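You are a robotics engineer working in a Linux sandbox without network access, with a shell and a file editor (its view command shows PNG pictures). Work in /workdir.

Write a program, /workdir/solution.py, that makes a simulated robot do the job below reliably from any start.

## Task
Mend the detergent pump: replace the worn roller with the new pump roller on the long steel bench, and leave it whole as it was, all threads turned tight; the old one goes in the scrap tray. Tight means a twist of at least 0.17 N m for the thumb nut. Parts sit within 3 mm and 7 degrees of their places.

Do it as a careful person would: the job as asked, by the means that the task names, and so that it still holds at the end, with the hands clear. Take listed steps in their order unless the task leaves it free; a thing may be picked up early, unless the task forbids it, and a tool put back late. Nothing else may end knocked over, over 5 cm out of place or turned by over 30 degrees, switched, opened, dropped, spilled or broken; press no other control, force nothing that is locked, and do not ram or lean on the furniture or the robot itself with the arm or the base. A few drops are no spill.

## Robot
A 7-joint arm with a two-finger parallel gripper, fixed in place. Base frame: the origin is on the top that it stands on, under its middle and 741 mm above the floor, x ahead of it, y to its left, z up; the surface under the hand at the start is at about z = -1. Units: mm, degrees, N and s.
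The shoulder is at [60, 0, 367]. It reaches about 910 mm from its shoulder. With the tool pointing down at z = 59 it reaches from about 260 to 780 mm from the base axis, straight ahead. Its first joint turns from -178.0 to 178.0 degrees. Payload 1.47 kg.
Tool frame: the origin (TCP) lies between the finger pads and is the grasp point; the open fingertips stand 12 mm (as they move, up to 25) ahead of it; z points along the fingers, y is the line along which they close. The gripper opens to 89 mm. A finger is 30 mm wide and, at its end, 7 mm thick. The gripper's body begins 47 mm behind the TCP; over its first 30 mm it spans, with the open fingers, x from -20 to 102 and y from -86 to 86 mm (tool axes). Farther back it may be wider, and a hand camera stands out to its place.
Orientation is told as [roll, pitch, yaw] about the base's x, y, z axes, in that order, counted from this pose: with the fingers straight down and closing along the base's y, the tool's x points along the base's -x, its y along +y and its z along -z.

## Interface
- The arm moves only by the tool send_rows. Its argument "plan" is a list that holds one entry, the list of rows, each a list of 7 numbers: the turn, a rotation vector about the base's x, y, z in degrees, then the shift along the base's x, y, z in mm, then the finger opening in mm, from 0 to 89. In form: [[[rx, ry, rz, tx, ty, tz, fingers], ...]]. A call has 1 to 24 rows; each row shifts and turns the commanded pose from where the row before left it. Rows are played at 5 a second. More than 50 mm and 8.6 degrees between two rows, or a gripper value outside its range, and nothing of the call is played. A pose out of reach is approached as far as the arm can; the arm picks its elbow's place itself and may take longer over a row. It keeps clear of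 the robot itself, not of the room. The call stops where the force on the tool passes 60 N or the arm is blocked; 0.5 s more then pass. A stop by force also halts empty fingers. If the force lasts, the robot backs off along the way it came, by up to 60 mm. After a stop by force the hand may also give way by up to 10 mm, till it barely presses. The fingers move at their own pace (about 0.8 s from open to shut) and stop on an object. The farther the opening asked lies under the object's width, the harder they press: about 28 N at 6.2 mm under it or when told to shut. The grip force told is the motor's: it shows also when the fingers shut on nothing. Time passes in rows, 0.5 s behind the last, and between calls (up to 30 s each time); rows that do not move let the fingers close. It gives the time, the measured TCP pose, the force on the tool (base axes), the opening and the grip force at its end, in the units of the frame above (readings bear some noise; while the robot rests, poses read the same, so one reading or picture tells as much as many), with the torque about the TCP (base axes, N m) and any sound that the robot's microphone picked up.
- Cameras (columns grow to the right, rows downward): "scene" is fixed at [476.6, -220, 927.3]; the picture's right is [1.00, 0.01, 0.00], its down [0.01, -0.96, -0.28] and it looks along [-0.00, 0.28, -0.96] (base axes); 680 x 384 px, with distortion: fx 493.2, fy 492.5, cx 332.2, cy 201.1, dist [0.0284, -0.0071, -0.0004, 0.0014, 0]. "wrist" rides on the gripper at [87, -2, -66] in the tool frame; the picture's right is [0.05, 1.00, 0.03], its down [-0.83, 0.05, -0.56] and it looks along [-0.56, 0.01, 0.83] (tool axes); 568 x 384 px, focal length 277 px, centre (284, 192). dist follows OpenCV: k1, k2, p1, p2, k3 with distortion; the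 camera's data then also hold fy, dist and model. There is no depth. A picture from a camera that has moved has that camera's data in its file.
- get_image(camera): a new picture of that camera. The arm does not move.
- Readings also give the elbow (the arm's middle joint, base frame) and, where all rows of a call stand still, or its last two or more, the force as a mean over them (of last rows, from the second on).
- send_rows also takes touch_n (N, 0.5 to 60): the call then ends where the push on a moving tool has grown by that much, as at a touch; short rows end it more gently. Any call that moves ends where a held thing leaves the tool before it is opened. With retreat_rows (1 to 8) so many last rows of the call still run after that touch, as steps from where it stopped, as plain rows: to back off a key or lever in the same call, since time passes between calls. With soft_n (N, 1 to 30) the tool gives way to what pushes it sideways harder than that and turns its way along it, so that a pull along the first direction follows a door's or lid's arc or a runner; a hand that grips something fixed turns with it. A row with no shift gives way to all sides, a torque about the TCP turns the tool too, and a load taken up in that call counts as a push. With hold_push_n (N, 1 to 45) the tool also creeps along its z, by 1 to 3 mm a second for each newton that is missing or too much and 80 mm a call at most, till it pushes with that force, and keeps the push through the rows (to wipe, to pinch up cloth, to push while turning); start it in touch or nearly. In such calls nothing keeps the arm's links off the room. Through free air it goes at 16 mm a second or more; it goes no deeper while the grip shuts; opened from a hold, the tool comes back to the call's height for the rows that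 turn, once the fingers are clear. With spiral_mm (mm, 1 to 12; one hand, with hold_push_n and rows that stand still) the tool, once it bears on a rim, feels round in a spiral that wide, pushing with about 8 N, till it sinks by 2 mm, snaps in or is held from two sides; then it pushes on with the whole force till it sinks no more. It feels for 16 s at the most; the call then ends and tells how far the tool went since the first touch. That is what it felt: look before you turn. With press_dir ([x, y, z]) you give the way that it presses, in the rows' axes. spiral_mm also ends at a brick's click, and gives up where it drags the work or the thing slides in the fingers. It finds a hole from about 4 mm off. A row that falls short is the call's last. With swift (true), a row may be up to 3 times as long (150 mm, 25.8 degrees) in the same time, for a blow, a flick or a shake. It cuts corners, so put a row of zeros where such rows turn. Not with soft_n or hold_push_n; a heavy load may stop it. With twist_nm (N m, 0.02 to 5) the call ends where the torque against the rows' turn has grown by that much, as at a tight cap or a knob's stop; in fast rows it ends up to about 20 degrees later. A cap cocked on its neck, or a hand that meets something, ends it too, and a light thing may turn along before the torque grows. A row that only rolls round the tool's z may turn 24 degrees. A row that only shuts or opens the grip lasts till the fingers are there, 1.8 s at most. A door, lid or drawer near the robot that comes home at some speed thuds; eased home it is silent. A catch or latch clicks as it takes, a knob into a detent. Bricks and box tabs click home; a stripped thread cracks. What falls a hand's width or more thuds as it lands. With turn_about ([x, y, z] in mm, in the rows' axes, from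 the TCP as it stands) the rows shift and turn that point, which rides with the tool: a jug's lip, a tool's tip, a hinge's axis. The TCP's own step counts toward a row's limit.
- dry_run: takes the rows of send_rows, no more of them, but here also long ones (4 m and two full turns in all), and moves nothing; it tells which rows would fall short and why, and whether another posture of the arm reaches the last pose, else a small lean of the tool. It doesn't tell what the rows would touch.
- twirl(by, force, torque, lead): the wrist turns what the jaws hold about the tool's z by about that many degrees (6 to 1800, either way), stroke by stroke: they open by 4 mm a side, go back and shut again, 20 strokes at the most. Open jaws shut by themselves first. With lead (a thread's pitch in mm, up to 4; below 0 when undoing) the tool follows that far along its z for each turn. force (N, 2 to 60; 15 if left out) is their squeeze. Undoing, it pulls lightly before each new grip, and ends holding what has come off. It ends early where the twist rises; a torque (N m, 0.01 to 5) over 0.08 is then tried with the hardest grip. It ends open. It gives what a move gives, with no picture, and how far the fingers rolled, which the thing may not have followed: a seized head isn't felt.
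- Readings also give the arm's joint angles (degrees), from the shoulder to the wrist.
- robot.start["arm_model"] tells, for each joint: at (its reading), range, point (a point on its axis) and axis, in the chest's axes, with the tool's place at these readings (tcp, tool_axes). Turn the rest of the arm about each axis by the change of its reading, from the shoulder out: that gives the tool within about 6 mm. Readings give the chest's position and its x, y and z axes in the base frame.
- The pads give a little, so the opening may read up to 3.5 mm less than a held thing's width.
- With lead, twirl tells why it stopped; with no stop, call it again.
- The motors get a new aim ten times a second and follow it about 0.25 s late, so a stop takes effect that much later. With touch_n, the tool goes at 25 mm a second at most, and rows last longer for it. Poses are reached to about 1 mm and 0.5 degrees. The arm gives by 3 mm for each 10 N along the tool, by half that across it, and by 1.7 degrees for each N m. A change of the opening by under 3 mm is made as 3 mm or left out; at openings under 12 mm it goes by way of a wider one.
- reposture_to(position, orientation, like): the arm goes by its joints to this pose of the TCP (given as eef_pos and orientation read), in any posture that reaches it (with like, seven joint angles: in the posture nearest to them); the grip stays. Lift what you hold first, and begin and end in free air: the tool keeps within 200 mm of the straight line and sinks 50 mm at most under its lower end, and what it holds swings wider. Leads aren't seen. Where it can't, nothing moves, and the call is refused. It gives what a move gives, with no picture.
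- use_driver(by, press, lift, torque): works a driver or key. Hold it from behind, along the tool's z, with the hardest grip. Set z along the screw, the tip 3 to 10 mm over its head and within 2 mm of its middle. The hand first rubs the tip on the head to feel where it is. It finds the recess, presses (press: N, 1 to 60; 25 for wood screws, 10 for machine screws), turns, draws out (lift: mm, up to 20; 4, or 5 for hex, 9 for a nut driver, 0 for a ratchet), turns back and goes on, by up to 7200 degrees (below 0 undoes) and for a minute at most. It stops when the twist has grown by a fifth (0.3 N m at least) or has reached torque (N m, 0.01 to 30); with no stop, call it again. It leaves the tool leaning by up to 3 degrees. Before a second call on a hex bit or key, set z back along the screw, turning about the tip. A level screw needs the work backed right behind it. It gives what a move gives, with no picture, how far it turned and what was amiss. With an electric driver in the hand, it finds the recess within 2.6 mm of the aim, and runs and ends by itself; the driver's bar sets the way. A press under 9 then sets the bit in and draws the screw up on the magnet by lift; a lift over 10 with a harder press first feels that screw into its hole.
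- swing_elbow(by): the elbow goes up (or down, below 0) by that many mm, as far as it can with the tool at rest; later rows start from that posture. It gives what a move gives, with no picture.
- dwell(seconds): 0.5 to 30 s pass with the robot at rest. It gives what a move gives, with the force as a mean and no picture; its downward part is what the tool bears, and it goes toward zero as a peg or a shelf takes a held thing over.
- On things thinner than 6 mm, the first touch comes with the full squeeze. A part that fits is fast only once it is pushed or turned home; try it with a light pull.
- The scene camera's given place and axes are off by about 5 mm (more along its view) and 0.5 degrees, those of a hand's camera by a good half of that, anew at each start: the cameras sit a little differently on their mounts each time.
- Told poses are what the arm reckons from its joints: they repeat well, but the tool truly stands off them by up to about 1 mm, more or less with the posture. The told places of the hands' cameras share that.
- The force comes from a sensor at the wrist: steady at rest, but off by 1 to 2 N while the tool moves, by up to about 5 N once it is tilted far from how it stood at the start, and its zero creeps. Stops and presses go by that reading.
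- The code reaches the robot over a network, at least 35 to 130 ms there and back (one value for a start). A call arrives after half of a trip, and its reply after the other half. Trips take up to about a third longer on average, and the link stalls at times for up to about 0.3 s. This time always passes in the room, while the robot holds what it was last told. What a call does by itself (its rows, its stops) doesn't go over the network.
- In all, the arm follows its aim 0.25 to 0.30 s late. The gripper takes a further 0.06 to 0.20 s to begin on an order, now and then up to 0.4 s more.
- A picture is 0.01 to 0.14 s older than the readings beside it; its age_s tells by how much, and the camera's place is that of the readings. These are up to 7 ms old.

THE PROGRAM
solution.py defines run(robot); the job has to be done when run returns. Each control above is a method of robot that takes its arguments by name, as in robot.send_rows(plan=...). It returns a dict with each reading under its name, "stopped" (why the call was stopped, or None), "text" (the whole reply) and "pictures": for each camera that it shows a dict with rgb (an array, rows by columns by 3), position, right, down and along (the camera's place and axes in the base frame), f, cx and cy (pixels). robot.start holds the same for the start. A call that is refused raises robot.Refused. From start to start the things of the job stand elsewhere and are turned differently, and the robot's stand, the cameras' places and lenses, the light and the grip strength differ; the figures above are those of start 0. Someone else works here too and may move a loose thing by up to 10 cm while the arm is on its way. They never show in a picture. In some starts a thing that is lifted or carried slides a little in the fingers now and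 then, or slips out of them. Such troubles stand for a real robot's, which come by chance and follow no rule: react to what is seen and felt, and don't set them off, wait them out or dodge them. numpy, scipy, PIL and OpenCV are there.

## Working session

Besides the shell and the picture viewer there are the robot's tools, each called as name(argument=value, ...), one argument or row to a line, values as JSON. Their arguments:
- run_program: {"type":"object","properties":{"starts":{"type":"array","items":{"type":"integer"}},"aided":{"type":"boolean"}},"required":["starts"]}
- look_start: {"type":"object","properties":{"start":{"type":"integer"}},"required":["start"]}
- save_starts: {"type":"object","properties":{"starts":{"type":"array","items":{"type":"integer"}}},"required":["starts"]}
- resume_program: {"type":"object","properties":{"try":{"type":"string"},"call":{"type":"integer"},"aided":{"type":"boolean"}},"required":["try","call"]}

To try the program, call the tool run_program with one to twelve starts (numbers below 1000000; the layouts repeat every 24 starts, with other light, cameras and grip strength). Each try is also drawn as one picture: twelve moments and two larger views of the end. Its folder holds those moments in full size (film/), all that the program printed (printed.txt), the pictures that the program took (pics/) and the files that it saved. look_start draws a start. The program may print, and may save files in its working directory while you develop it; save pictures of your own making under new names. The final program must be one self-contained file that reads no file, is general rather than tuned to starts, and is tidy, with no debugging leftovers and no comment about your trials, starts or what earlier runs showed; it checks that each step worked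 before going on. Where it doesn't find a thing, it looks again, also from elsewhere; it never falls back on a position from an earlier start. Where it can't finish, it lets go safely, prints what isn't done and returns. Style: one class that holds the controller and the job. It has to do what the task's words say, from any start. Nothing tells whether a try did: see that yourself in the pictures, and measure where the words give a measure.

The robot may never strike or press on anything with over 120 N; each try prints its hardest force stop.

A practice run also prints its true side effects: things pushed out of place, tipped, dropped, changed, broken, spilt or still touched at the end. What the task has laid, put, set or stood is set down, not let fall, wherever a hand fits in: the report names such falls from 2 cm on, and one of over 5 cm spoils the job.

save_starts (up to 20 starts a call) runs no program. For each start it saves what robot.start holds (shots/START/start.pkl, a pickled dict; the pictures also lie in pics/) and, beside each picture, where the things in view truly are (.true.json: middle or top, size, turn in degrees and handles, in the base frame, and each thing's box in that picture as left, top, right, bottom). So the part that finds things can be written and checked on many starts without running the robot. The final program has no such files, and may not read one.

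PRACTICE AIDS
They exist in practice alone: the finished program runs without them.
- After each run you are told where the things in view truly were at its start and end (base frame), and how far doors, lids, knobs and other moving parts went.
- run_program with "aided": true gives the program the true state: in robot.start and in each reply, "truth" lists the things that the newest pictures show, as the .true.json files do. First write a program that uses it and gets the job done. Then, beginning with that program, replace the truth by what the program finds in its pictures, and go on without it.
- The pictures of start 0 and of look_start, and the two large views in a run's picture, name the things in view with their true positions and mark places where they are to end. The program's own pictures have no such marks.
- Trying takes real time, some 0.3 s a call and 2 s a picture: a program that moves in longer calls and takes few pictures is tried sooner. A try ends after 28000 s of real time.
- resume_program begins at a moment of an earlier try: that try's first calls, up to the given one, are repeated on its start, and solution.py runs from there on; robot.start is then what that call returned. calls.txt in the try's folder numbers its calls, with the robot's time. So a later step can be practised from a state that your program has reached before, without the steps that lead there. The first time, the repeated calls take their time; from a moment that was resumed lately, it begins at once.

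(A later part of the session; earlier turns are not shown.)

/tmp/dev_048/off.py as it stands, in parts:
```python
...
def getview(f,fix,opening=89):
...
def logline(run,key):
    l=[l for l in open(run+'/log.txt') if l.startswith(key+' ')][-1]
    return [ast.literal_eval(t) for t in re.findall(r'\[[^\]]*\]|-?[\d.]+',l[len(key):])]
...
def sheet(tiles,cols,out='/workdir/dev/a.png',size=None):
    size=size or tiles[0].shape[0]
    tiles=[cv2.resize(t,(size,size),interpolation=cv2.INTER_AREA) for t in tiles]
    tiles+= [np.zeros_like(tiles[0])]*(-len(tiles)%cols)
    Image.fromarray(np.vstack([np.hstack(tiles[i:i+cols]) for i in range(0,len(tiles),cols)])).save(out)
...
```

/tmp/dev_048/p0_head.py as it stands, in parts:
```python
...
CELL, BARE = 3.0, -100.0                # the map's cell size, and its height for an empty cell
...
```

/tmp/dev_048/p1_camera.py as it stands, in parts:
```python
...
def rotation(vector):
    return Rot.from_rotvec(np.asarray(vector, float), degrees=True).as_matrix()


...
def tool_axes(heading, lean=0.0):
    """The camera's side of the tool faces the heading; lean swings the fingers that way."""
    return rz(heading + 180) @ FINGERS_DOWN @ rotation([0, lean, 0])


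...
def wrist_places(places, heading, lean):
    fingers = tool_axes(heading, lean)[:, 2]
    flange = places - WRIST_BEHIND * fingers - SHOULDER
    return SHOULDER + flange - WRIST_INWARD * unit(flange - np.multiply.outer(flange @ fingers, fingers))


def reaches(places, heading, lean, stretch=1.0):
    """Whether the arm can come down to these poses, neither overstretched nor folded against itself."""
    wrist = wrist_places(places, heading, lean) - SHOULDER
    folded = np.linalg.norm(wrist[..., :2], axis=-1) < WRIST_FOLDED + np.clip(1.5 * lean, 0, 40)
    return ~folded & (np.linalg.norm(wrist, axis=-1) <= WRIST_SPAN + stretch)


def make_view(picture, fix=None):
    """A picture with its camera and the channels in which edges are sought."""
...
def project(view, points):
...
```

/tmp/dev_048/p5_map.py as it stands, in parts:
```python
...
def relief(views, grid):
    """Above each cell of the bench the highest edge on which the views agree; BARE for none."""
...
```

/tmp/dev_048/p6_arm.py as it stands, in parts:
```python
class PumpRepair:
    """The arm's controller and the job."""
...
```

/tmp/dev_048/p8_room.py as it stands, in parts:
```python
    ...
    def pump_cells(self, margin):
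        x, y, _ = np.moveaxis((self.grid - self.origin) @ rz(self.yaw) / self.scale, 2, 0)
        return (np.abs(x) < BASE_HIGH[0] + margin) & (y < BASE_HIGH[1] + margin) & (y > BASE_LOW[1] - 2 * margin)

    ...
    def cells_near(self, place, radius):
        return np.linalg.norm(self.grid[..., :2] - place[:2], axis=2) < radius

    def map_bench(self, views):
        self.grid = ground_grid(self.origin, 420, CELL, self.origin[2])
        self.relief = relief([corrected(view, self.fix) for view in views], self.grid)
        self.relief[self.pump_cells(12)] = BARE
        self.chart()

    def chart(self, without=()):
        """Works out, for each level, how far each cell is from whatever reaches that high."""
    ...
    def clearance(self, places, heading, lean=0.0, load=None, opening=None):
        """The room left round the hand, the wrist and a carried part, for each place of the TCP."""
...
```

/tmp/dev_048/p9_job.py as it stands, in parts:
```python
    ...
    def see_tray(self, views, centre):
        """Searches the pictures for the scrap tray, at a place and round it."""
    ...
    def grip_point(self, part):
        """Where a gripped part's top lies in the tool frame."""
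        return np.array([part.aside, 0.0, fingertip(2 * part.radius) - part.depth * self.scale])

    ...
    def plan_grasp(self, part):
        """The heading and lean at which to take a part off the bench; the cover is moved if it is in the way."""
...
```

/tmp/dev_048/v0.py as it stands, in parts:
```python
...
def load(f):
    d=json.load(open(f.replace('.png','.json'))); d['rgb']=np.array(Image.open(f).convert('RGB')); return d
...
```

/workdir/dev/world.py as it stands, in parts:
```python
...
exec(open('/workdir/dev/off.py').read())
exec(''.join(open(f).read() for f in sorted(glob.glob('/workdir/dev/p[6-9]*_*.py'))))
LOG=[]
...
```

```bash
cd /workdir && sh dev/mk.sh; cat dev/mk.sh; cat dev/tr.sh; cat dev/off.py | head -60; grep -n "log(" dev/p*.py | head -70
```

```text
cd /workdir && cat dev/p?_*.py dev/log.py > solution.py && python3 -c "exec(open('solution.py').read())"
# tr.sh run from to
awk -v a=$2 -v b=$3 '($1+0)>=a && ($1+0)<=b' /workdir/runs/$1/trace.txt | sed "s/, / /g; s/{'touch_n': /T/; s/{'twist_nm': /W/; s/}//; s/stopped in row/ST/; s/: the force on the tool changed.*/ touch/; s/\.0\b//g" | cut -c1-190
import sys,glob,json,re,ast,time
from PIL import Image
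exec(''.join(open(f).read() for f in sorted(glob.glob('/workdir/dev/p[0-5]*_*.py'))))
def finger_mask(v,p,a,o): return hide(v,p+finger_blocks(o)@a.T)['hidden']
def load(f):
    d=json.load(open(f.replace('.png','.json'))); d['rgb']=np.array(Image.open(f).convert('RGB')); return d
def getview(f,fix,opening=89):
    d=load(f); v=make_view(d,np.array(fix))
    # tool pose guessed from the camera (upright tool)
    z=re.sub(r'\d+_wrist','000_wrist',f); s=load(z if glob.glob(z) else '/workdir/start0/pics/000_wrist.png')
    A0=np.array([s['right'],s['down'],s['along']]); A=np.array([d['right'],d['down'],d['along']])
    axes=A.T@A0@FINGERS_DOWN
    pos=np.array(d['position'])-axes@np.array([87,-1,-66.])
    v['hidden']=finger_mask(v,pos,axes,opening); v['tcp']=pos; v['tool']=axes
    return v
def logline(run,key):
    l=[l for l in open(run+'/log.txt') if l.startswith(key+' ')][-1]
    return [ast.literal_eval(t) for t in re.findall(r'\[[^\]]*\]|-?[\d.]+',l[len(key):])]
def overlay(v,outlines,sc=4,size=130,centre=None,mask=False):
    rows=np.vstack(outlines); rows=rows[rows[:,11]>0]; p=project(v,rows[:,:3])
    c=np.round((p.min(0)+p.max(0))/2 if centre is None else centre).astype(int)
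    img=v['rgb'].copy()
    if mask: img[...,2]+=(v['hidden']>0)*50
    im=cv2.getRectSubPix(np.clip(255*(img/255)**0.7,0,255).astype(np.uint8),(size+1,size+1),(float(c[0]),float(c[1])))
    im=cv2.resize(im,None,fx=sc,fy=sc,interpolation=cv2.INTER_CUBIC)
    f,n,w,vis=match_edges(v,rows,2); ok=(np.abs(np.sum((p-f)*n,1))<1)&(w>0.5)
    for q,o,s in zip((p-c+size/2+0.5)*sc,ok,vis):
        if s: cv2.circle(im,(int(q[0]),int(q[1])),1,(0,255,0) if o else (255,0,255),-1)
    return im
def sheet(tiles,cols,out='/workdir/dev/a.png',size=None):
    size=size or tiles[0].shape[0]
    tiles=[cv2.resize(t,(size,size),interpolation=cv2.INTER_AREA) for t in tiles]
    tiles+= [np.zeros_like(tiles[0])]*(-len(tiles)%cols)
    Image.fromarray(np.vstack([np.hstack(tiles[i:i+cols]) for i in range(0,len(tiles),cols)])).save(out)
def picfile(run,call):
    calls=[int(l.split()[0]) for l in open(f'/workdir/runs/{run}/calls.txt') if 'image' in l]
    fs=[f for f in sorted(glob.glob(f'/workdir/runs/{run}/pics/*.png'),key=lambda f:int(f.split('/')[-1].split('_')[0])) if '/000_' not in f]
    return fs[calls.index(call)]
def runview(run,call):
    """view of a logged run, with tcp/tool/opening; also returns scale"""
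    sh,o,yaw,sc,fix=logline('/workdir/runs/'+run,'closed')[:5]
    l=[l for l in open(f'/workdir/runs/{run}/trace.txt') if l.startswith(f'{call} pic')][0]
    pos,ori,op=[ast.literal_eval(t) for t in re.findall(r'\[[^\]]*\]|-?[\d.]+',l.split('pic')[1])]
    v=make_view(load(picfile(run,call)),np.array(fix)); v['tcp']=np.array(pos); v['tool']=Rot.from_euler('xyz',ori,degrees=True).as_matrix()@FINGERS_DOWN
    v['hidden']=finger_mask(v,v['tcp'],v['tool'],op); v['scale']=sc; v['origin']=np.array(o); v['yaw']=yaw; v['opening']=op
    return v
dev/p4_find.py:7:    tones = np.log(view["rgb"] + 5.0)
dev/p4_find.py:19:        "white": ramp(light - np.log(around + 5.0), 0.0, 0.3) * ramp(np.ptp(tones, axis=2), 0.35, 0.2),
dev/p5_map.py:7:    tones = cv2.GaussianBlur(np.log(view["rgb"] + 20), (0, 0), 0.8)
dev/p6_arm.py:123:            log('REPOSTURE', swivel, self.reading["joint angles"])
dev/p7_pump.py:31:        log('pump', share, x[:2], x[3])
dev/p7_pump.py:55:        log('views', np.reshape(shares, (len(views), -1)).mean(1))
dev/p7_pump.py:60:        log('closed', float(np.mean(shares)), self.origin, self.yaw, str(round(self.scale, 4)), self.fix, x[5:7])
dev/p8_room.py:106:        log('pose room', pose[0], rz(-self.yaw) @ (pose[1] - self.origin), wrap(pose[2] - self.yaw), pose[3])
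dev/p8_room.py:115:        log('arc', arc[-1] - arc[0], room.min())
dev/p9_job.py:14:        log('tray', x, np.array(shares))
dev/p9_job.py:51:        log('see', part.name, foot, [round(float(f[0]), 2) for f in found])
dev/p9_job.py:67:        log('seen', part.name, part.where, part.top, part.yaw)
dev/p9_job.py:92:        log('in place', part.name, share, top - home, yaw - self.yaw)
dev/p9_job.py:190:        log('over', part.name, share, seen[0] - part.top, seen[1] - part.yaw)
dev/p9_job.py:231:        log('grip', self.held.name, guess[:4], share, x - guess, other, slid - guess)
dev/p9_job.py:235:            log('SLID')
dev/p9_job.py:288:        log('turn up', part.fall.tip, wrap(heading - azimuth(middle)), lean, 'aside', part.aside, 'skew', round(wrap(heading - part.yaw)))
dev/p9_job.py:301:        log('release', top, wrap(heading - azimuth(top)), lean)
dev/p9_job.py:316:        log('seat', self.held.name, self.held_top() - top)
dev/p9_job.py:363:        log('in tray', [spot - self.tray[0] for spot in colour_spots([view], part.colour, self.tray[0] + 15 * UP, 36, part.radius)])
dev/p9_job.py:389:        log('top', part.name, height)
dev/p9_job.py:428:                log('off after', stroke + 1, nut.proud)
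dev/p9_job.py:441:            log('seat', nut.name, self.held_top() - self.on_pump(nut.seat))
dev/p9_job.py:462:        log('tighten', np.array(twists), self.reading['wrist_force'])
dev/p9_job.py:477:                log('twist stop after', (stroke + 1) * (high - low) + self.turn_to(self.aim, low))
dev/p9_job.py:559:                log('MISHAP', step.__name__, trouble[:110], self.position, self.reading['opening'])
```

run_program(
  starts=[72017],
)

```text
start 72017: the program ran to its end; ended at 890 s after 552 calls; force stops 0; side effects: none; picture: runs/049_start72017/film.png
truly, at the start (base frame, mm): pump roller middle [245.0, 473.0, 56.0], turned 56.0 degrees; pump roller middle [268.0, 507.0, 56.0], turned 56.0 degrees; pump roller middle [397.0, 473.0, 9.0], turned -102.0 degrees; roller retainer middle [242.0, 500.0, 76.0], turned 56.0 degrees; pump cover middle [247.0, 496.0, 75.0], turned 56.0 degrees; thumb nut middle [212.0, 446.0, 103.0], turned 121.0 degrees; thumb nut middle [281.0, 547.0, 102.0], turned 56.0 degrees; worn roller middle [227.0, 510.0, 56.0], turned 56.0 degrees; scrap tray top [327.0, 634.0, 1.0], turned 35.0 degrees; pivot pin middle [-9.0, 418.0, 4.0], turned -46.0 degrees; draw lever middle [-60.0, 385.0, 29.0], turned 44.0 degrees; draw lever middle [-14.0, 322.0, 29.0], turned 31.0 degrees; leaflet middle [80.0, 672.0, 130.0], turned 44.0 degrees; detergent pump middle [255.0, 490.0, 48.0], turned 56.0 degrees; dish soap bottle middle [279.0, 242.0, 127.0], turned 69.0 degrees; ice cream tap middle [-191.0, 254.0, 64.0], turned 41.0 degrees
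truly, at the end (base frame, mm): pump roller middle [245.0, 473.0, 56.0], turned 56.0 degrees; pump roller middle [268.0, 506.0, 56.0], turned 56.0 degrees; pump roller middle [227.0, 510.0, 56.0], turned -102.0 degrees; roller retainer middle [242.0, 500.0, 76.0], turned 56.0 degrees; pump cover middle [247.0, 496.0, 75.0], turned 56.0 degrees; thumb nut middle [212.0, 446.0, 102.0], turned 29.0 degrees; thumb nut middle [281.0, 546.0, 102.0], turned 135.0 degrees; worn roller middle [328.0, 634.0, 13.0], turned 37.0 degrees; scrap tray top [327.0, 634.0, 1.0], turned 35.0 degrees; detergent pump middle [256.0, 490.0, 48.0], turned 56.0 degrees; carbon cartridge middle [401.0, 341.0, 110.0], turned -23.0 degrees; leaflet middle [80.0, 672.0, 130.0], turned 44.0 degrees; scrap tray middle [327.0, 634.0, 11.0], turned 35.0 degrees; sediment cartridge middle [524.0, 443.0, 110.0], turned -77.0 degrees; dish soap bottle middle [279.0, 242.0, 127.0], turned 69.0 degrees; pizza box left back ear middle [430.0, 687.0, -1.0], turned to 0.0 degrees (shut 90.0, open 0.0)
truly, parts that move: pizza box left front ear turns from 90 (shut) to 0 (open) degrees: 0 at the start, 0 to 0 on the way, 0 at the end; pizza box left side turns from 90 (shut) to 0 (open) degrees: 0 at the start, 0 to 0 on the way, 0 at the end; pizza box left back ear turns from 90 (shut) to 0 (open) degrees: 0 at the start, 0 to 0 on the way, 0 at the end; pizza box left lid wing turns from 90 (shut) to 0 (open) degrees: 0 at the start, 0 to 0 on the way, 0 at the end; pizza box back wall turns from 90 (shut) to 0 (open) degrees: -0 at the start, -0 to -0 on the way, -0 at the end; pizza box lid turns from 90 (shut) to 0 (open) degrees: 0 at the start, 0 to 0 on the way, 0 at the end
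```

```bash
cd /workdir && cp /tmp/solution_048.py solution.py; cut -c1-170 runs/049_start72017/log.txt | grep -v "^pump\|^grip\|^see " | head -90; python3 - <<'E'
import glob,json
for r in ('048','049'):
    fs=sorted(glob.glob(f'/workdir/runs/{r}_start72017/pics/*wrist.json'),key=lambda f:int(f.split('/')[-1].split('_')[0]))
    print(r,len(fs))
    for f in fs[19:]:
        d=json.load(open(f)); print('  ',f.split('/')[-1],[round(x) for x in d['position']],[round(x,2) for x in d['along']])
E
```

```text
views [0.85, 0.91, 0.88, 0.81, 0.86, 0.84, 0.98] @44
closed 0.88 [246.79, 495.82, -1.89] 55.57 1.0173 [1.04, -1.52, -0.29, -0.14, 0.0, 0.27] [0.04, 0.92] @44
arc 258.0 107.8 @44
views [0.81, 0.82, 0.85, 0.82, 0.85, 0.87, 0.87, 0.98] @57
closed 0.86 [246.71, 496.03, -2.54] 55.45 1.0195 [1.26, -1.44, -0.2, -0.18, 0.05, 0.24] [0.09, 1.23] @57
views [0.81, 0.82, 0.85, 0.82, 0.86, 0.87, 0.87, 0.98] @60
closed 0.86 [246.72, 496.02, -2.15] 55.46 1.0195 [1.3, -1.26, -0.56, -0.17, 0.05, 0.25] [0.1, 1.24] @60
tray [326.82, 633.3, 34.94, 1.0] [0.74, 1.0, 0.95, 1.0, 1.0] @60
seen new roller bench [396.76, 472.38, 21.3] 0.0 @60
pose room 33.09 [125.72, -97.99, 19.88] 0.0 0.0 @60
pose room 23.89 [-136.76, -55.29, 19.88] -20.0 0.0 @60
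pose room 19.11 [-94.83, 109.54, 16.82] -10.0 0.0 @60
pose room 9.52 [-82.32, -134.37, 69.12] -20.0 0.0 @60
arc 258.0 87.65 @68
off after 11 6.6 @111
pose room 33.09 [125.88, -97.78, 19.88] 0.0 -0.0 @113
seat thumb nut [0.49, 0.67, -0.41] @118
arc 258.0 65.9 @128
off after 9 6.6 @164
pose room 14.12 [-132.66, -33.01, 19.88] -30.0 -0.0 @166
seat thumb nut [0.32, 0.42, 0.09] @171
pose room 9.52 [-82.3, -134.38, 69.12] -20.01 0.0 @185
seat cover [0.35, -0.14, 0.13] @190
pose room 18.5 [-94.88, 109.5, 16.82] -9.38 0.0 @204
seat retainer [0.67, -0.03, -0.55] @209
pose room 35.0 [158.68, 11.39, 204.0] -58.35 0 @227
tray [327.16, 634.21, 34.94, 1.0] [1.0] @231
pose room 13.21 [159.62, 11.63, 27.45] -18.03 0 @231
seat worn roller [0.85, 0.93, -0.4] @235
pose room 35.0 [159.62, 11.63, 204.0] -58.35 0 @237
tray [327.4, 634.17, 34.75, 1.0] [1.0] @241
in tray [array([-0.8,  0.8, 15. ])] @241
pose room 15.24 [65.66, -137.39, 23.45] 0.0 0 @241
pose room 15.24 [65.66, -137.39, 23.45] 0.0 0 @241
over new roller 0.67 [-0.35, 0.36, -0.0] -0.0 @245
seat new roller [0.03, 0.52, 0.2] @263
seat new roller [0.03, 0.52, 0.2] @263
in place new roller 0.8 [-0.1, 0.12, 0.0] -55.49 @269
pose room 19.11 [-95.31, 109.02, 16.27] -10.0 0 @269
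pose room 19.11 [-95.31, 109.02, 16.27] -10.0 0 @269
over retainer 0.8 [-1.01, -0.43, -0.0] 0.58 @273
seat retainer [0.09, 0.13, -0.2] @290
seat retainer [0.09, 0.13, -0.2] @290
in place retainer 0.85 [-0.14, -0.11, 0.0] -0.44 @296
top retainer -0.62 @299
pose room 11.29 [-82.02, -134.78, 69.25] -10.07 0 @300
pose room 11.29 [-82.02, -134.78, 69.25] -10.07 0 @300
over cover 0.74 [0.34, 0.27, -0.0] 0.06 @305
seat cover [-0.31, 0.35, 0.3] @322
seat cover [-0.31, 0.35, 0.3] @322
in place cover 0.74 [-0.08, -0.04, 0.0] -0.39 @328
top cover -0.0 @331
pose room 14.12 [-131.85, -32.54, 19.97] -30.0 0 @332
pose room 14.12 [-131.85, -32.54, 19.97] -30.0 0 @332
over thumb nut 1.0 [-0.02, -0.01, -0.0] 0.0 @336
seat thumb nut [-0.3, -0.13, 6.85] @353
arc 258.0 70.87 @365
twist stop after 604.24 @379
tighten [0.0, 0.04, 0.03, 0.03, 0.04, 0.03, 0.04, 0.04, 0.04, 0.04, 0.03, 0.04, 0.03, 0.03, 0.04, 0.03] [-2.0, -3.0, 7.5] @398
twist stop after 2693.34 @435
tighten [0.0, 0.12, 0.17, 0.15, 0.21, 0.17, 0.21, 0.2, 0.21, 0.24, 0.19, 0.34] [-0.2, -0.8, 5.4] @449
top thumb nut -1.26 @455
pose room 33.61 [127.54, -96.29, 19.47] 0.0 0 @456
pose room 33.61 [127.54, -96.29, 19.47] 0.0 0 @456
over thumb nut 1.0 [0.37, 0.25, 0.0] -0.0 @460
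seat thumb nut [0.26, -0.24, 6.75] @477
arc 258.0 94.19 @489
twist stop after 2564.47 @532
tighten [0.0, 0.0, 0.18, 0.06, 0.23, 0.2, 0.28, 0.29] [-0.6, -3.3, 7.4] @543
top thumb nut -0.96 @549
048 52
   076_wrist.json [332, 615, 219] [-0.21, -0.42, -0.88]
   141_wrist.json [196, 533, 207] [0.44, 0.15, -0.88]
   154_wrist.json [265, 514, 220] [-0.21, -0.42, -0.88]
   202_wrist.json [130, 422, 207] [0.42, 0.21, -0.88]
   214_wrist.json [299, 565, 216] [-0.21, -0.42, -0.88]
   221_wrist.json [298, 565, 190] [-0.21, -0.42, -0.88]
   234_wrist.json [299, 565, 206] [-0.21, -0.42, -0.88]
   242_wrist.json [298, 565, 169] [-0.21, -0.42, -0.88]
   255_wrist.json [278, 534, 218] [-0.21, -0.42, -0.88]
   259_wrist.json [279, 578, 206] [-0.21, -0.42, -0.88]
   266_wrist.json [279, 578, 148] [-0.21, -0.42, -0.88]
   272_wrist.json [413, 625, 271] [-0.47, -0.04, -0.88]
   282_wrist.json [413, 627, 270] [-0.47, -0.04, -0.88]
   287_wrist.json [448, 542, 127] [-0.21, -0.42, -0.88]
   294_wrist.json [448, 542, 101] [-0.21, -0.42, -0.88]
   299_wrist.json [278, 578, 222] [-0.21, -0.42, -0.88]
   312_wrist.json [278, 578, 206] [-0.21, -0.42, -0.88]
   316_wrist.json [165, 539, 124] [-0.28, -0.38, -0.88]
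   323_wrist.json [165, 539, 98] [-0.28, -0.38, -0.88]
   329_wrist.json [300, 563, 219] [-0.22, -0.41, -0.88]
   336_wrist.json [299, 564, 173] [-0.22, -0.41, -0.88]
   339_wrist.json [299, 564, 173] [-0.22, -0.41, -0.88]
   347_wrist.json [298, 564, 206] [-0.21, -0.42, -0.88]
   355_wrist.json [383, 400, 174] [-0.34, -0.32, -0.88]
   362_wrist.json [382, 400, 147] [-0.34, -0.32, -0.88]
   368_wrist.json [297, 564, 278] [-0.21, -0.42, -0.88]
   379_wrist.json [298, 564, 216] [-0.21, -0.42, -0.88]
   388_wrist.json [270, 403, 124] [-0.39, -0.26, -0.88]
   392_wrist.json [213, 420, 404] [-0.09, -0.46, -0.88]
   395_wrist.json [128, 426, 404] [0.4, -0.25, -0.88]
   399_wrist.json [275, 393, 124] [-0.21, -0.42, -0.88]
   411_wrist.json [274, 393, 124] [-0.21, -0.42, -0.88]
   422_wrist.json [146, 334, 124] [0.47, 0.03, -0.88]
049 52
   076_wrist.json [332, 615, 220] [-0.21, -0.42, -0.88]
   137_wrist.json [195, 534, 206] [0.45, 0.15, -0.88]
   150_wrist.json [264, 515, 220] [-0.21, -0.42, -0.88]
   198_wrist.json [129, 422, 206] [0.42, 0.21, -0.88]
   210_wrist.json [298, 565, 216] [-0.21, -0.42, -0.88]
   218_wrist.json [298, 564, 190] [-0.21, -0.42, -0.88]
   231_wrist.json [298, 564, 206] [-0.21, -0.42, -0.88]
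   238_wrist.json [298, 564, 168] [-0.21, -0.42, -0.88]
   251_wrist.json [277, 535, 217] [-0.21, -0.42, -0.88]
   255_wrist.json [278, 578, 206] [-0.21, -0.42, -0.88]
   263_wrist.json [278, 578, 148] [-0.21, -0.42, -0.88]
   268_wrist.json [412, 626, 271] [-0.47, -0.04, -0.88]
   279_wrist.json [413, 627, 270] [-0.47, -0.04, -0.88]
   283_wrist.json [448, 540, 127] [-0.21, -0.42, -0.88]
   290_wrist.json [448, 541, 102] [-0.21, -0.42, -0.88]
   296_wrist.json [278, 578, 222] [-0.21, -0.42, -0.88]
   309_wrist.json [278, 577, 206] [-0.21, -0.42, -0.88]
   313_wrist.json [165, 538, 124] [-0.28, -0.38, -0.88]
   320_wrist.json [164, 537, 98] [-0.28, -0.38, -0.88]
   325_wrist.json [299, 564, 218] [-0.22, -0.42, -0.88]
   337_wrist.json [298, 565, 206] [-0.21, -0.42, -0.88]
   346_wrist.json [373, 411, 174] [-0.28, -0.38, -0.88]
   354_wrist.json [374, 411, 147] [-0.28, -0.38, -0.88]
   359_wrist.json [285, 571, 277] [-0.14, -0.45, -0.88]
   370_wrist.json [297, 565, 216] [-0.21, -0.42, -0.88]
   379_wrist.json [278, 402, 124] [-0.39, -0.26, -0.88]
   386_wrist.json [278, 403, 97] [-0.39, -0.26, -0.88]
   391_wrist.json [263, 514, 232] [-0.21, -0.42, -0.89]
   405_wrist.json [263, 514, 224] [-0.21, -0.42, -0.88]
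   509_wrist.json [451, 614, 123] [-0.21, -0.42, -0.88]
   516_wrist.json [451, 614, 97] [-0.21, -0.42, -0.88]
   521_wrist.json [333, 614, 230] [-0.21, -0.42, -0.88]
   535_wrist.json [332, 615, 224] [-0.2, -0.42, -0.88]
```

```bash
cd /workdir && python3 - <<'E'
from PIL import Image
fs=['388','392','395','399','411','422']
ims=[Image.open(f'runs/048_start72017/pics/{f}_wrist.png') for f in fs]
W,H=ims[0].size
s=Image.new('RGB',(W*3,H*2))
for i,m in enumerate(ims): s.paste(m,(i%3*W,i//3*H))
s.save('dev/a.png')
E
ls runs/049_start72017; cat dev/log.py
```

```text
calls.txt
film
film.png
log.txt
map.npz
pics
printed.txt
solution.py
trace.txt


def log(*a):
    f = lambda v: np.round(v, 2).tolist() if isinstance(v, (np.ndarray, float, np.floating)) else v
    for name in ('log.txt', 'trace.txt'):
        with open(name, 'a') as o:
            print(*[f(v) for v in a], f'@{CALLS[0]}', file=o)


CALLS = [0]


def trace(j, part, options):
    CALLS[0] += 1
    r = j.reading
    with open('trace.txt', 'a') as o:
        if part is None:
            print(CALLS[0], 'pic', r['eef_pos'], r['orientation'], r['opening'], file=o)
        else:
            print(CALLS[0], f"t{r['time']:.0f} n{len(part)}", np.round(part[:, 2:6].sum(0), 1).tolist(), round(part[-1, 6]), options or '', '>',
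                  r['eef_pos'], 'e', np.round(j.position - j.aim - part[:, 3:6].sum(0), 1).tolist(), 'o', r['orientation'], 'F', r['wrist_force'], 'T', r['ft_torque'][2],
                  'g', r['opening'], 'j', [round(a) for a in r['joint angles']], (r['stopped'] or '')[:70], file=o)


def things(reply):
    t = reply.get('truth', [])
    return t['things'] if isinstance(t, dict) else t


def log_truth(j, reply):
    if j.held:
        near = [x for x in things(reply) if j.held.name.split()[-1] in x['name'] and x.get('centre') and np.linalg.norm(j.position - x['centre']) < 70]
        for x in near[:1]:
            log('  true hold', x['name'], j.axes.T @ (x['centre'] - j.position), 'tilt', x.get('tilt'), 'lean', round(j.lean), 'turn', [round(wrap(v - j.heading)) for k, v in x.items() if 'turn' in k or 'yaw' in k])


def log_lost(j, part):
    t = things(j.robot.get_image(camera='scene'))
    trace(j, None, None)
    t = t + things(j.robot.get_image(camera='wrist'))
    trace(j, None, None)
    log('truth', sorted({(x['name'], tuple(x.get('centre') or ()), x.get('tilt')) for x in t if part and part.name.split()[-1] == x['name'].split()[-1]}))
```

View /workdir/dev/a.png

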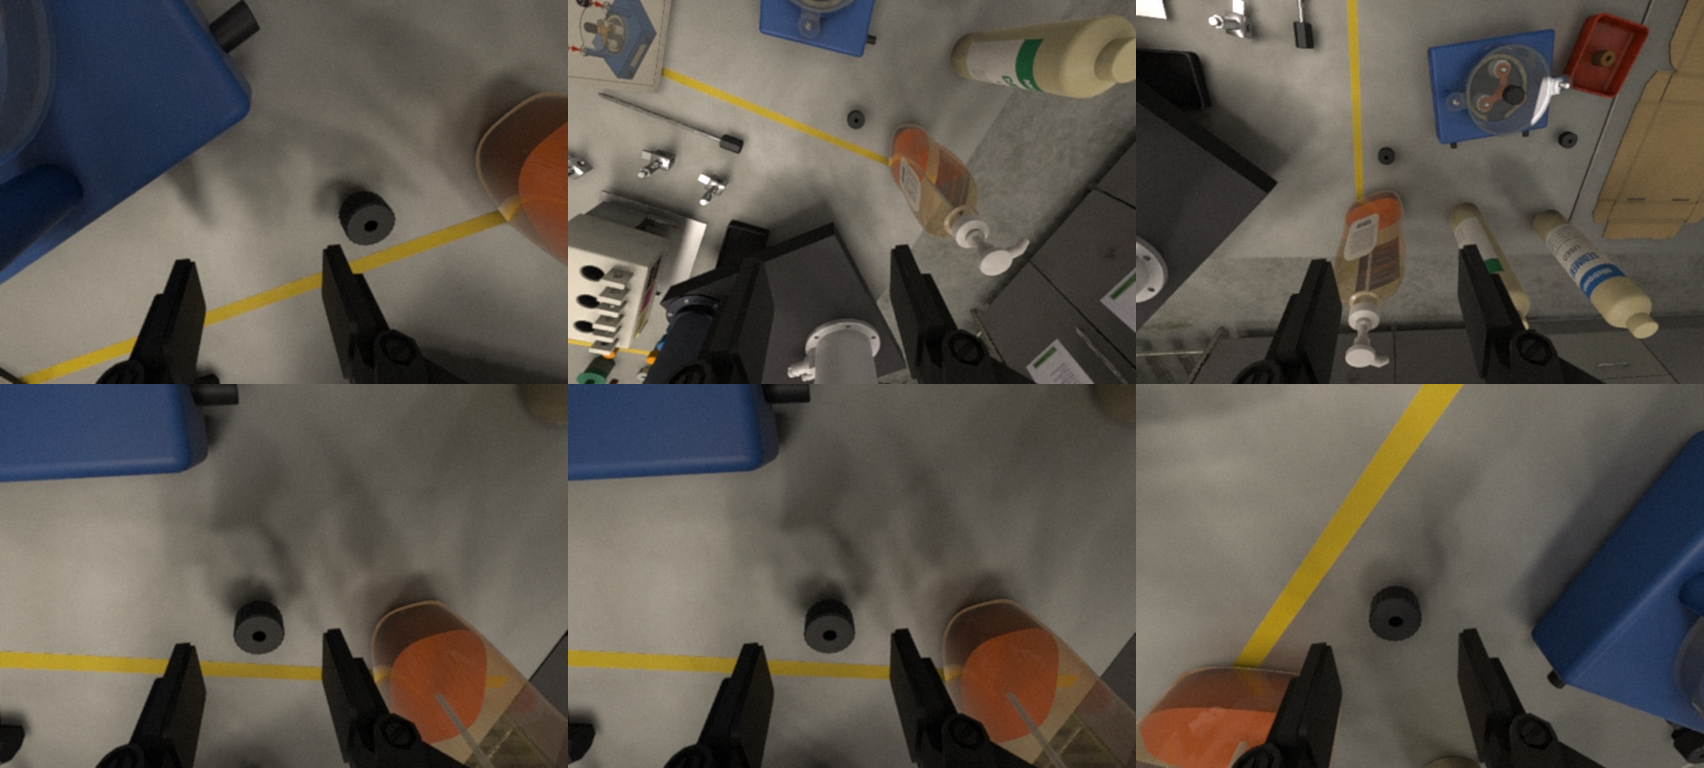

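```bash
cd /workdir && cat > solution.py <<'E'
import numpy as np
def run(robot):
    r=robot.send_rows(plan=[[[0,0,0,0,0,0,36]]*2])
    print(r['eef_pos'],r['orientation'],r['wrist_force'],r['ft_torque'],r['joint angles'],r['elbow'])
    for i in range(9):
        r=robot.send_rows(plan=[[[0,0,0,0,0,-3,36]]],touch_n=6)
        print(r['eef_pos'],r['wrist_force'],r['ft_torque'],r['stopped'])
        if r['stopped']:
            print(r['text']); break
    robot.get_image(camera='scene'); robot.get_image(camera='wrist')
E
```

```text
(no output)
```

resume_program(
  try="048_start72017",
  call=355,
  aided=true,
)

```text
start 72017: the program ran to its end; ended at 573 s after 9 calls; force stops 0; side effects: the hand isn't clear of dose nut0; picture: runs/050_start72017/film.png
truly, at the start (base frame, mm): pump roller middle [245.0, 473.0, 56.0], turned 56.0 degrees; pump roller middle [268.0, 507.0, 56.0], turned 56.0 degrees; pump roller middle [397.0, 473.0, 9.0], turned -102.0 degrees; roller retainer middle [242.0, 500.0, 76.0], turned 56.0 degrees; pump cover middle [247.0, 496.0, 75.0], turned 56.0 degrees; thumb nut middle [212.0, 446.0, 103.0], turned 121.0 degrees; thumb nut middle [281.0, 547.0, 102.0], turned 56.0 degrees; worn roller middle [227.0, 510.0, 56.0], turned 56.0 degrees; scrap tray top [327.0, 634.0, 1.0], turned 35.0 degrees; pivot pin middle [-9.0, 418.0, 4.0], turned -46.0 degrees; draw lever middle [-60.0, 385.0, 29.0], turned 44.0 degrees; draw lever middle [-14.0, 322.0, 29.0], turned 31.0 degrees; leaflet middle [80.0, 672.0, 130.0], turned 44.0 degrees; detergent pump middle [255.0, 490.0, 48.0], turned 56.0 degrees; dish soap bottle middle [279.0, 242.0, 127.0], turned 69.0 degrees; ice cream tap middle [-191.0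, 254.0, 64.0], turned 41.0 degrees
truly, at the end (base frame, mm): pump roller middle [245.0, 473.0, 56.0], turned 55.0 degrees; pump roller middle [268.0, 507.0, 56.0], turned 55.0 degrees; pump roller middle [227.0, 510.0, 56.0], turned -102.0 degrees; roller retainer middle [242.0, 500.0, 76.0], turned 55.0 degrees; pump cover middle [247.0, 496.0, 75.0], turned 56.0 degrees; thumb nut middle [223.0, 325.0, 7.0], turned 111.0 degrees; thumb nut middle [400.0, 544.0, 7.0], turned 136.0 degrees; worn roller middle [327.0, 635.0, 13.0], turned 47.0 degrees; scrap tray top [327.0, 634.0, 1.0], turned 35.0 degrees; dish soap bottle middle [278.0, 234.0, 127.0], turned 70.0 degrees; detergent pump middle [255.0, 490.0, 48.0], turned 56.0 degrees; carbon cartridge middle [401.0, 341.0, 110.0], turned -23.0 degrees; pivot pin middle [-9.0, 418.0, 4.0], turned -46.0 degrees; draw lever middle [-14.0, 322.0, 29.0], turned 31.0 degrees; draw lever middle [-60.0, 385.0, 29.0], turned 44.0 degrees; scrap tray middle [327.0, 634.0, 11.0], turned 35.0 degrees
truly, parts that move: pizza box left front ear turns from 90 (shut) to 0 (open) degrees: 0 at the start, 0 to 0 on the way, 0 at the end; pizza box left side turns from 90 (shut) to 0 (open) degrees: 0 at the start, 0 to 0 on the way, 0 at the end; pizza box left back ear turns from 90 (shut) to 0 (open) degrees: 0 at the start, 0 to 0 on the way, 0 at the end; pizza box left lid wing turns from 90 (shut) to 0 (open) degrees: 0 at the start, 0 to 0 on the way, 0 at the end; pizza box back wall turns from 90 (shut) to 0 (open) degrees: -0 at the start, -0 to -0 on the way, -0 at the end; pizza box lid turns from 90 (shut) to 0 (open) degrees: 0 at the start, 0 to 0 on the way, 0 at the end
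[223.6, 323.9, 55.4] [0.0, 0.0, -124.3] [-0.4, 0.2, 0.2] [-0.01, -0.06, 0.02] [52.6, 20.1, 7.7, 149.5, -14.1, 10.9, 18.0] [144.9, 123.0, 624.0]
[223.8, 324.0, 52.0] [-0.2, -0.1, 0.0] [0.03, -0.03, 0.02] None
[223.7, 324.1, 49.7] [0.0, -0.2, -0.2] [0.04, -0.01, 0.02] None
[224.0, 324.1, 46.3] [-0.7, 0.2, 0.3] [-0.01, -0.1, 0.02] None
[224.6, 325.6, 44.0] [-0.3, 0.2, 0.1] [-0.01, -0.04, 0.02] None
[227.0, 329.1, 44.5] [-0.9, 0.0, 0.0] [0.01, -0.14, 0.02] None
[229.8, 333.8, 46.0] [-0.4, 0.5, 1.1] [-0.02, -0.07, 0.02] stopped in row 1: the arm was blocked (forearm on something outside); the commanded pose is now the measured one
time: 572.4
eef_pos: [229.8, 333.8, 46.0]
orientation: [0.0, 1.6, -124.3]
wrist_force: [-0.4, 0.5, 1.1]
ft_torque: [-0.02, -0.07, 0.02]
opening: 36.1
grip_force: 0.1
joint angles: [54.8, 23.0, 5.2, 147.8, -15.7, 8.0, 19.4]
elbow: [150.0, 136.2, 616.0]
joints allow a turn about the tool's z of: [210.0, -230.0]
the forearm leant on something, up to 63 N
chest position: [0.0, -0.1, 367.0]
chest axes: [[1.0, 0.0, 0.0001], [0.0, 1.0, 0.0001], [-0.0001, -0.0001, 1.0]]
hardest press of base, trunk or arm so far: 63 N
stops so far: 1
stopped in row 1: the arm was blocked (forearm on something outside); the commanded pose is now the measured one
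```

```bash
cd /workdir && cp /tmp/solution_048.py solution.py; ls runs | tail -2; grep -n "map.npz" -r dev/*.py | head
```

```text
049_start72017
050_start72017
dev/p7_pump.py:113:        np.savez_compressed('map.npz', h=self.heights, yaw=self.yaw)
```

```bash
cd /workdir && ls runs/050_start72017/pics shots | head -20; python3 - <<'E'
import pickle,glob
f=sorted(glob.glob('/workdir/shots/*/start.pkl'))[0]
s=pickle.load(open(f,'rb'))
import pprint; pprint.pprint(s['arm_model'])
print([k for k in s])
E
```

```text
runs/050_start72017/pics:
400_wrist.json
400_wrist.png
408_scene.json
408_scene.png
409_wrist.json
409_wrist.png

shots:
0
1
10
11
12
13
14
15
16
17
18
{'at': [-47.01, -12.49, 11.81, 125.19, 2.77, 67.11, 143.47],
 'axis': [[0.0, 0.0, 1.0],
          [0.7315, 0.6819, 0.0],
          [-0.1475, 0.1583, 0.9763],
          [0.5797, 0.8136, -0.0443],
          [0.7399, -0.5484, -0.3895],
          [0.5956, 0.8033, 0.0003],
          [-0.0003, 0.0006, -1.0]],
 'point': [[60.0, 0.0, 0.0],
           [60.0, 0.0, 0.0],
           [16.8, 46.4, 286.1],
           [58.8, 17.0, 297.2],
           [338.7, -185.8, 235.1],
           [338.7, -185.8, 235.1],
           [399.7, -231.0, 138.1]],
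 'range': [[-175.0, 175.0],
           [-116.0, 118.0],
           [-175.0, 175.0],
           [-3.0, 181.0],
           [-175.0, 175.0],
           [-95.0, 178.0],
           [-175.0, 175.0]],
 'slides': [False, False, False, False, False, False, False],
 'tcp': [399.7, -230.9, -11.7],
 'tool_axes': [[-1.0, 0.0004, 0.0003],
               [0.0004, 1.0, 0.0006],
               [-0.0003, 0.0006, -1.0]]}
['stopped', 'text', 'time', 'eef_pos', 'orientation', 'wrist_force', 'ft_torque', 'opening', 'grip_force', 'joint angles', 'elbow', 'chest position', 'chest axes', 'pictures', 'arm_model']
```

```bash
cd /workdir && cat > dev/t_arm.py <<'E'
exec(open('/workdir/dev/off.py').read())
import pickle
def fk(m,q):
    R,t=np.eye(3),np.zeros(3); P=[];A=[]
    for at,ax,p,a in zip(m['at'],m['axis'],m['point'],q):
        ax,p=R@np.array(ax),R@np.array(p)+t
        P.append(p+[0,0,367]);A.append(ax)
        r=rotation(ax*(a-at)); R=r@R; t=r@(t-p)+p
    return np.array(P),np.array(A)
def tile(pic,P,A,sc=1.6):
    v=make_view(pic); c=project(v,P[5])
    im=cv2.resize(cv2.getRectSubPix(np.asarray(pic['rgb'],np.uint8),(320,320),(float(c[0]),float(c[1]))),None,fx=sc,fy=sc)
    def px(p): return np.round((project(v,p)-c+160)*sc).astype(np.int32)
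    u=A[4]; w=np.cross(A[5],u); t=np.linspace(0,6.3,40)[:,None]
    for off,col in ((40,(0,0,255)),(0,(0,255,255)),(-60,(0,255,0)),(-95,(255,0,0))):
        cv2.polylines(im,[px(P[5]+off*A[5]+38*(np.cos(t)*u+np.sin(t)*w))],False,col,1)
    cv2.polylines(im,[px(np.array([P[3],P[5]-340*u,P[5],P[6]]))],False,(255,0,255),1)
    cv2.polylines(im,[px(np.array([P[5]-95*A[5]-k*u for k in (0,100)]))],False,(255,0,0),1)
    return im
if __name__=='__main__':
    tiles=[]
    for f in sorted(glob.glob('/workdir/shots/*/start.pkl')):
        s=pickle.load(open(f,'rb')); P,A=fk(s['arm_model'],s['joint angles']); pic=s['pictures']['scene']
        c=project(make_view(pic),P[5])
        if 120<c[0]<560 and 80<c[1]<300 and len(tiles)<5: tiles.append(tile(pic,P,A))
    P,A=fk(s['arm_model'],[54.8, 23.0, 5.2, 147.8, -15.7, 8.0, 19.4]); print(P[5],A[5],A[4])
    tiles.append(tile(load('/workdir/runs/050_start72017/pics/408_scene.png'),P,A))
    sheet(tiles,3)
E
python3 dev/t_arm.py
```

```text
[206.64913778 255.09152686 291.020251  ] [-0.96624349  0.25755301 -0.00957409] [ 0.05163802  0.15692456 -0.9862795 ]
```

View /workdir/dev/a.png

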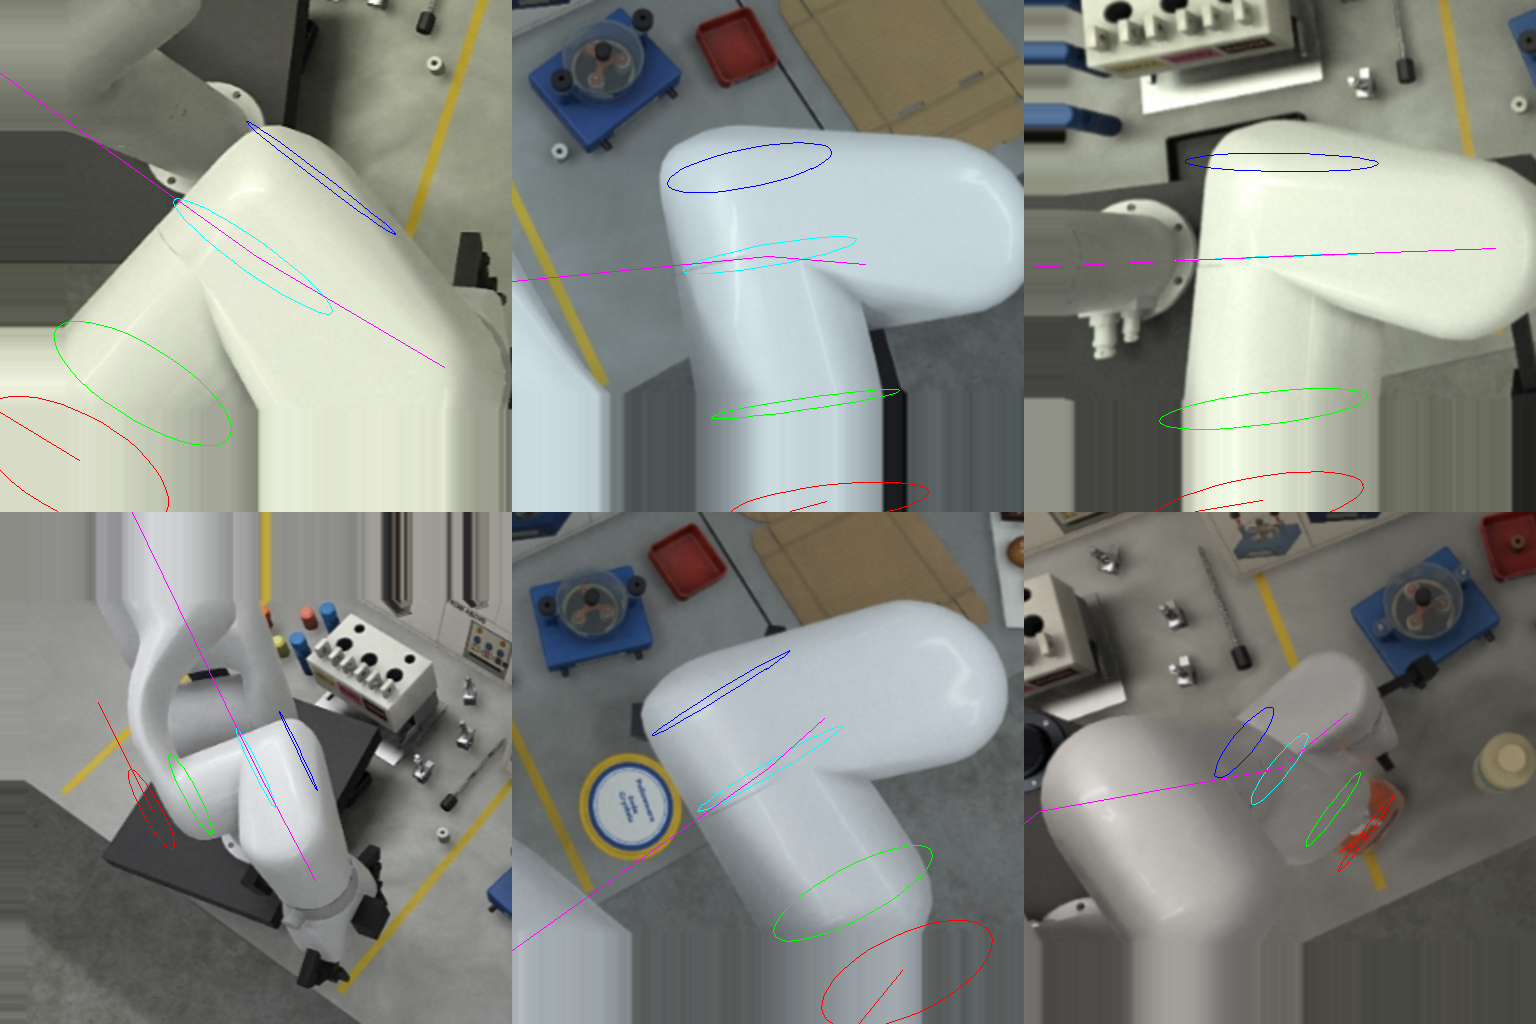

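```bash
cd /workdir && cat > dev/t_room.py <<'E'
exec(open('/workdir/dev/off.py').read())
exec(open('/workdir/dev/t_arm.py').read().split("def tile")[0].split("import pickle")[1])
def log(*a): pass
def trace(*a): pass
src=''.join(open(f).read() for f in sorted(glob.glob('/workdir/dev/p[6-9]*_*.py')))
exec(src.replace("np.savez_compressed(","dict(f="))
def job(run,cal=None):
    fs=sorted(glob.glob(f'/workdir/runs/{run}/pics/*wrist.png'),key=lambda f:int(f.split('/')[-1].split('_')[0]))
    sh,o,yaw,sc,fix=logline('/workdir/runs/'+(cal or run),'closed')[:5]
    far=[f for f in fs[1:] if abs(json.load(open(f[:-3]+'json'))['position'][2]-468)<8][:13]
    j=PumpRepair(SimpleNamespace(start={'eef_pos':[400,0,300],'orientation':[0,0,180],'opening':36,'joint angles':[0]*7}))
    j.origin,j.yaw,j.scale,j.fix=np.array(o),yaw,sc,np.array(fix)
    j.views=[getview(f,fix) for f in far]
    j.map_bench(j.views); j.see_tray(j.views,j.origin)
    return j
def draw(j,marks=()):
    h=j.relief; im=cv2.applyColorMap(np.clip(h/300*255,0,255).astype(np.uint8),cv2.COLORMAP_JET)[...,::-1].copy(); im[h==BARE]=255; im[j.pump_cells(0)]=150
    im=cv2.resize(im,None,fx=3,fy=3,interpolation=cv2.INTER_NEAREST)
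    for x,y,r in marks: cv2.circle(im,(int(x-j.grid[0,0,0]),int(y-j.grid[0,0,1])),int(r),(0,0,0),1)
    return im[::-1].copy()
if __name__=='__main__':
    j=job('048_start72017','049_start72017')
    near=j.cells_near(np.array([279,242]),70); print(np.unique(j.relief[near],return_counts=True))
    import pickle; m=pickle.load(open('/workdir/shots/0/start.pkl','rb'))['arm_model']
    P,A=fk(m,[52.6, 20.1, 7.7, 149.5, -14.1, 10.9, 18.0]); print(P[5],A[5],wrist_places(np.array([223.6,323.9,55.4]),55,0))
    n=j.nuts[1]; n.where='bench'; n.top=np.array([223,325,17.7]); j.chart([n])
    for lean in (0,8,16,24,32):
        print(lean,[ (int(j.clearance(n.top-tool_axes(h,lean)@j.grip_point(n),h,lean,opening=36)[0]) if reaches(n.top-tool_axes(h,lean)@j.grip_point(n),h,lean) else None) for h in range(-90,220,20)])
    print(j.plan_grasp(n))
    sheet([draw(j,[(279,242,5),(223,325,12),(*P[5,:2],38),(*(P[5]-34*A[5])[:2],38)])],1)
E
python3 dev/t_room.py
```

```text
(array([-100.,    0.,    5.,   10.,   15.,   20.,   25.,   30.,   35.,
         40.,   45.,   55.,   60.,   65.,   70.,   75.,   85.,   90.,
         95.,  105.,  120.,  125.,  130.,  135.,  150.,  155.,  160.,
        165.,  175.,  180.,  185.,  190.,  200.,  205.,  220.,  225.,
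        255.,  260.]), array([1172,   24,   47,   53,   49,   39,   33,   26,   53,    9,    7,
          4,    4,    1,    4,    6,    4,    7,    1,    3,    5,    4,
          4,    6,    6,   13,   22,    9,    3,    4,    8,    3,    1,
          3,   13,    3,   24,   31]))
[202.27039698 250.73105788 302.19078498] [-9.59753587e-01  2.80897476e-01 -2.59181671e-05] [189.3355868  256.06232619 302.4       ]
0 [-1, -27, -33, -13, -1, 3, 0, 8, -1, -19, -3, -3, -2, -1, 3, 0]
8 [0, -27, -30, -9, -1, 3, 1, 2, 5, -8, -5, -5, -10, -14, -13, -4]
16 [-1, -28, -18, -2, -1, 0, 4, -1, 0, -11, -20, -19, -33, -43, -25, -5]
24 [-1, -17, -13, -5, -2, 0, 5, None, None, None, -37, -37, -49, -61, -26, -31]
32 [-1, -8, -15, -11, -5, -1, None, None, None, None, -49, -43, -43, -47, -52, -51]
[np.float64(55.46), 0]
```

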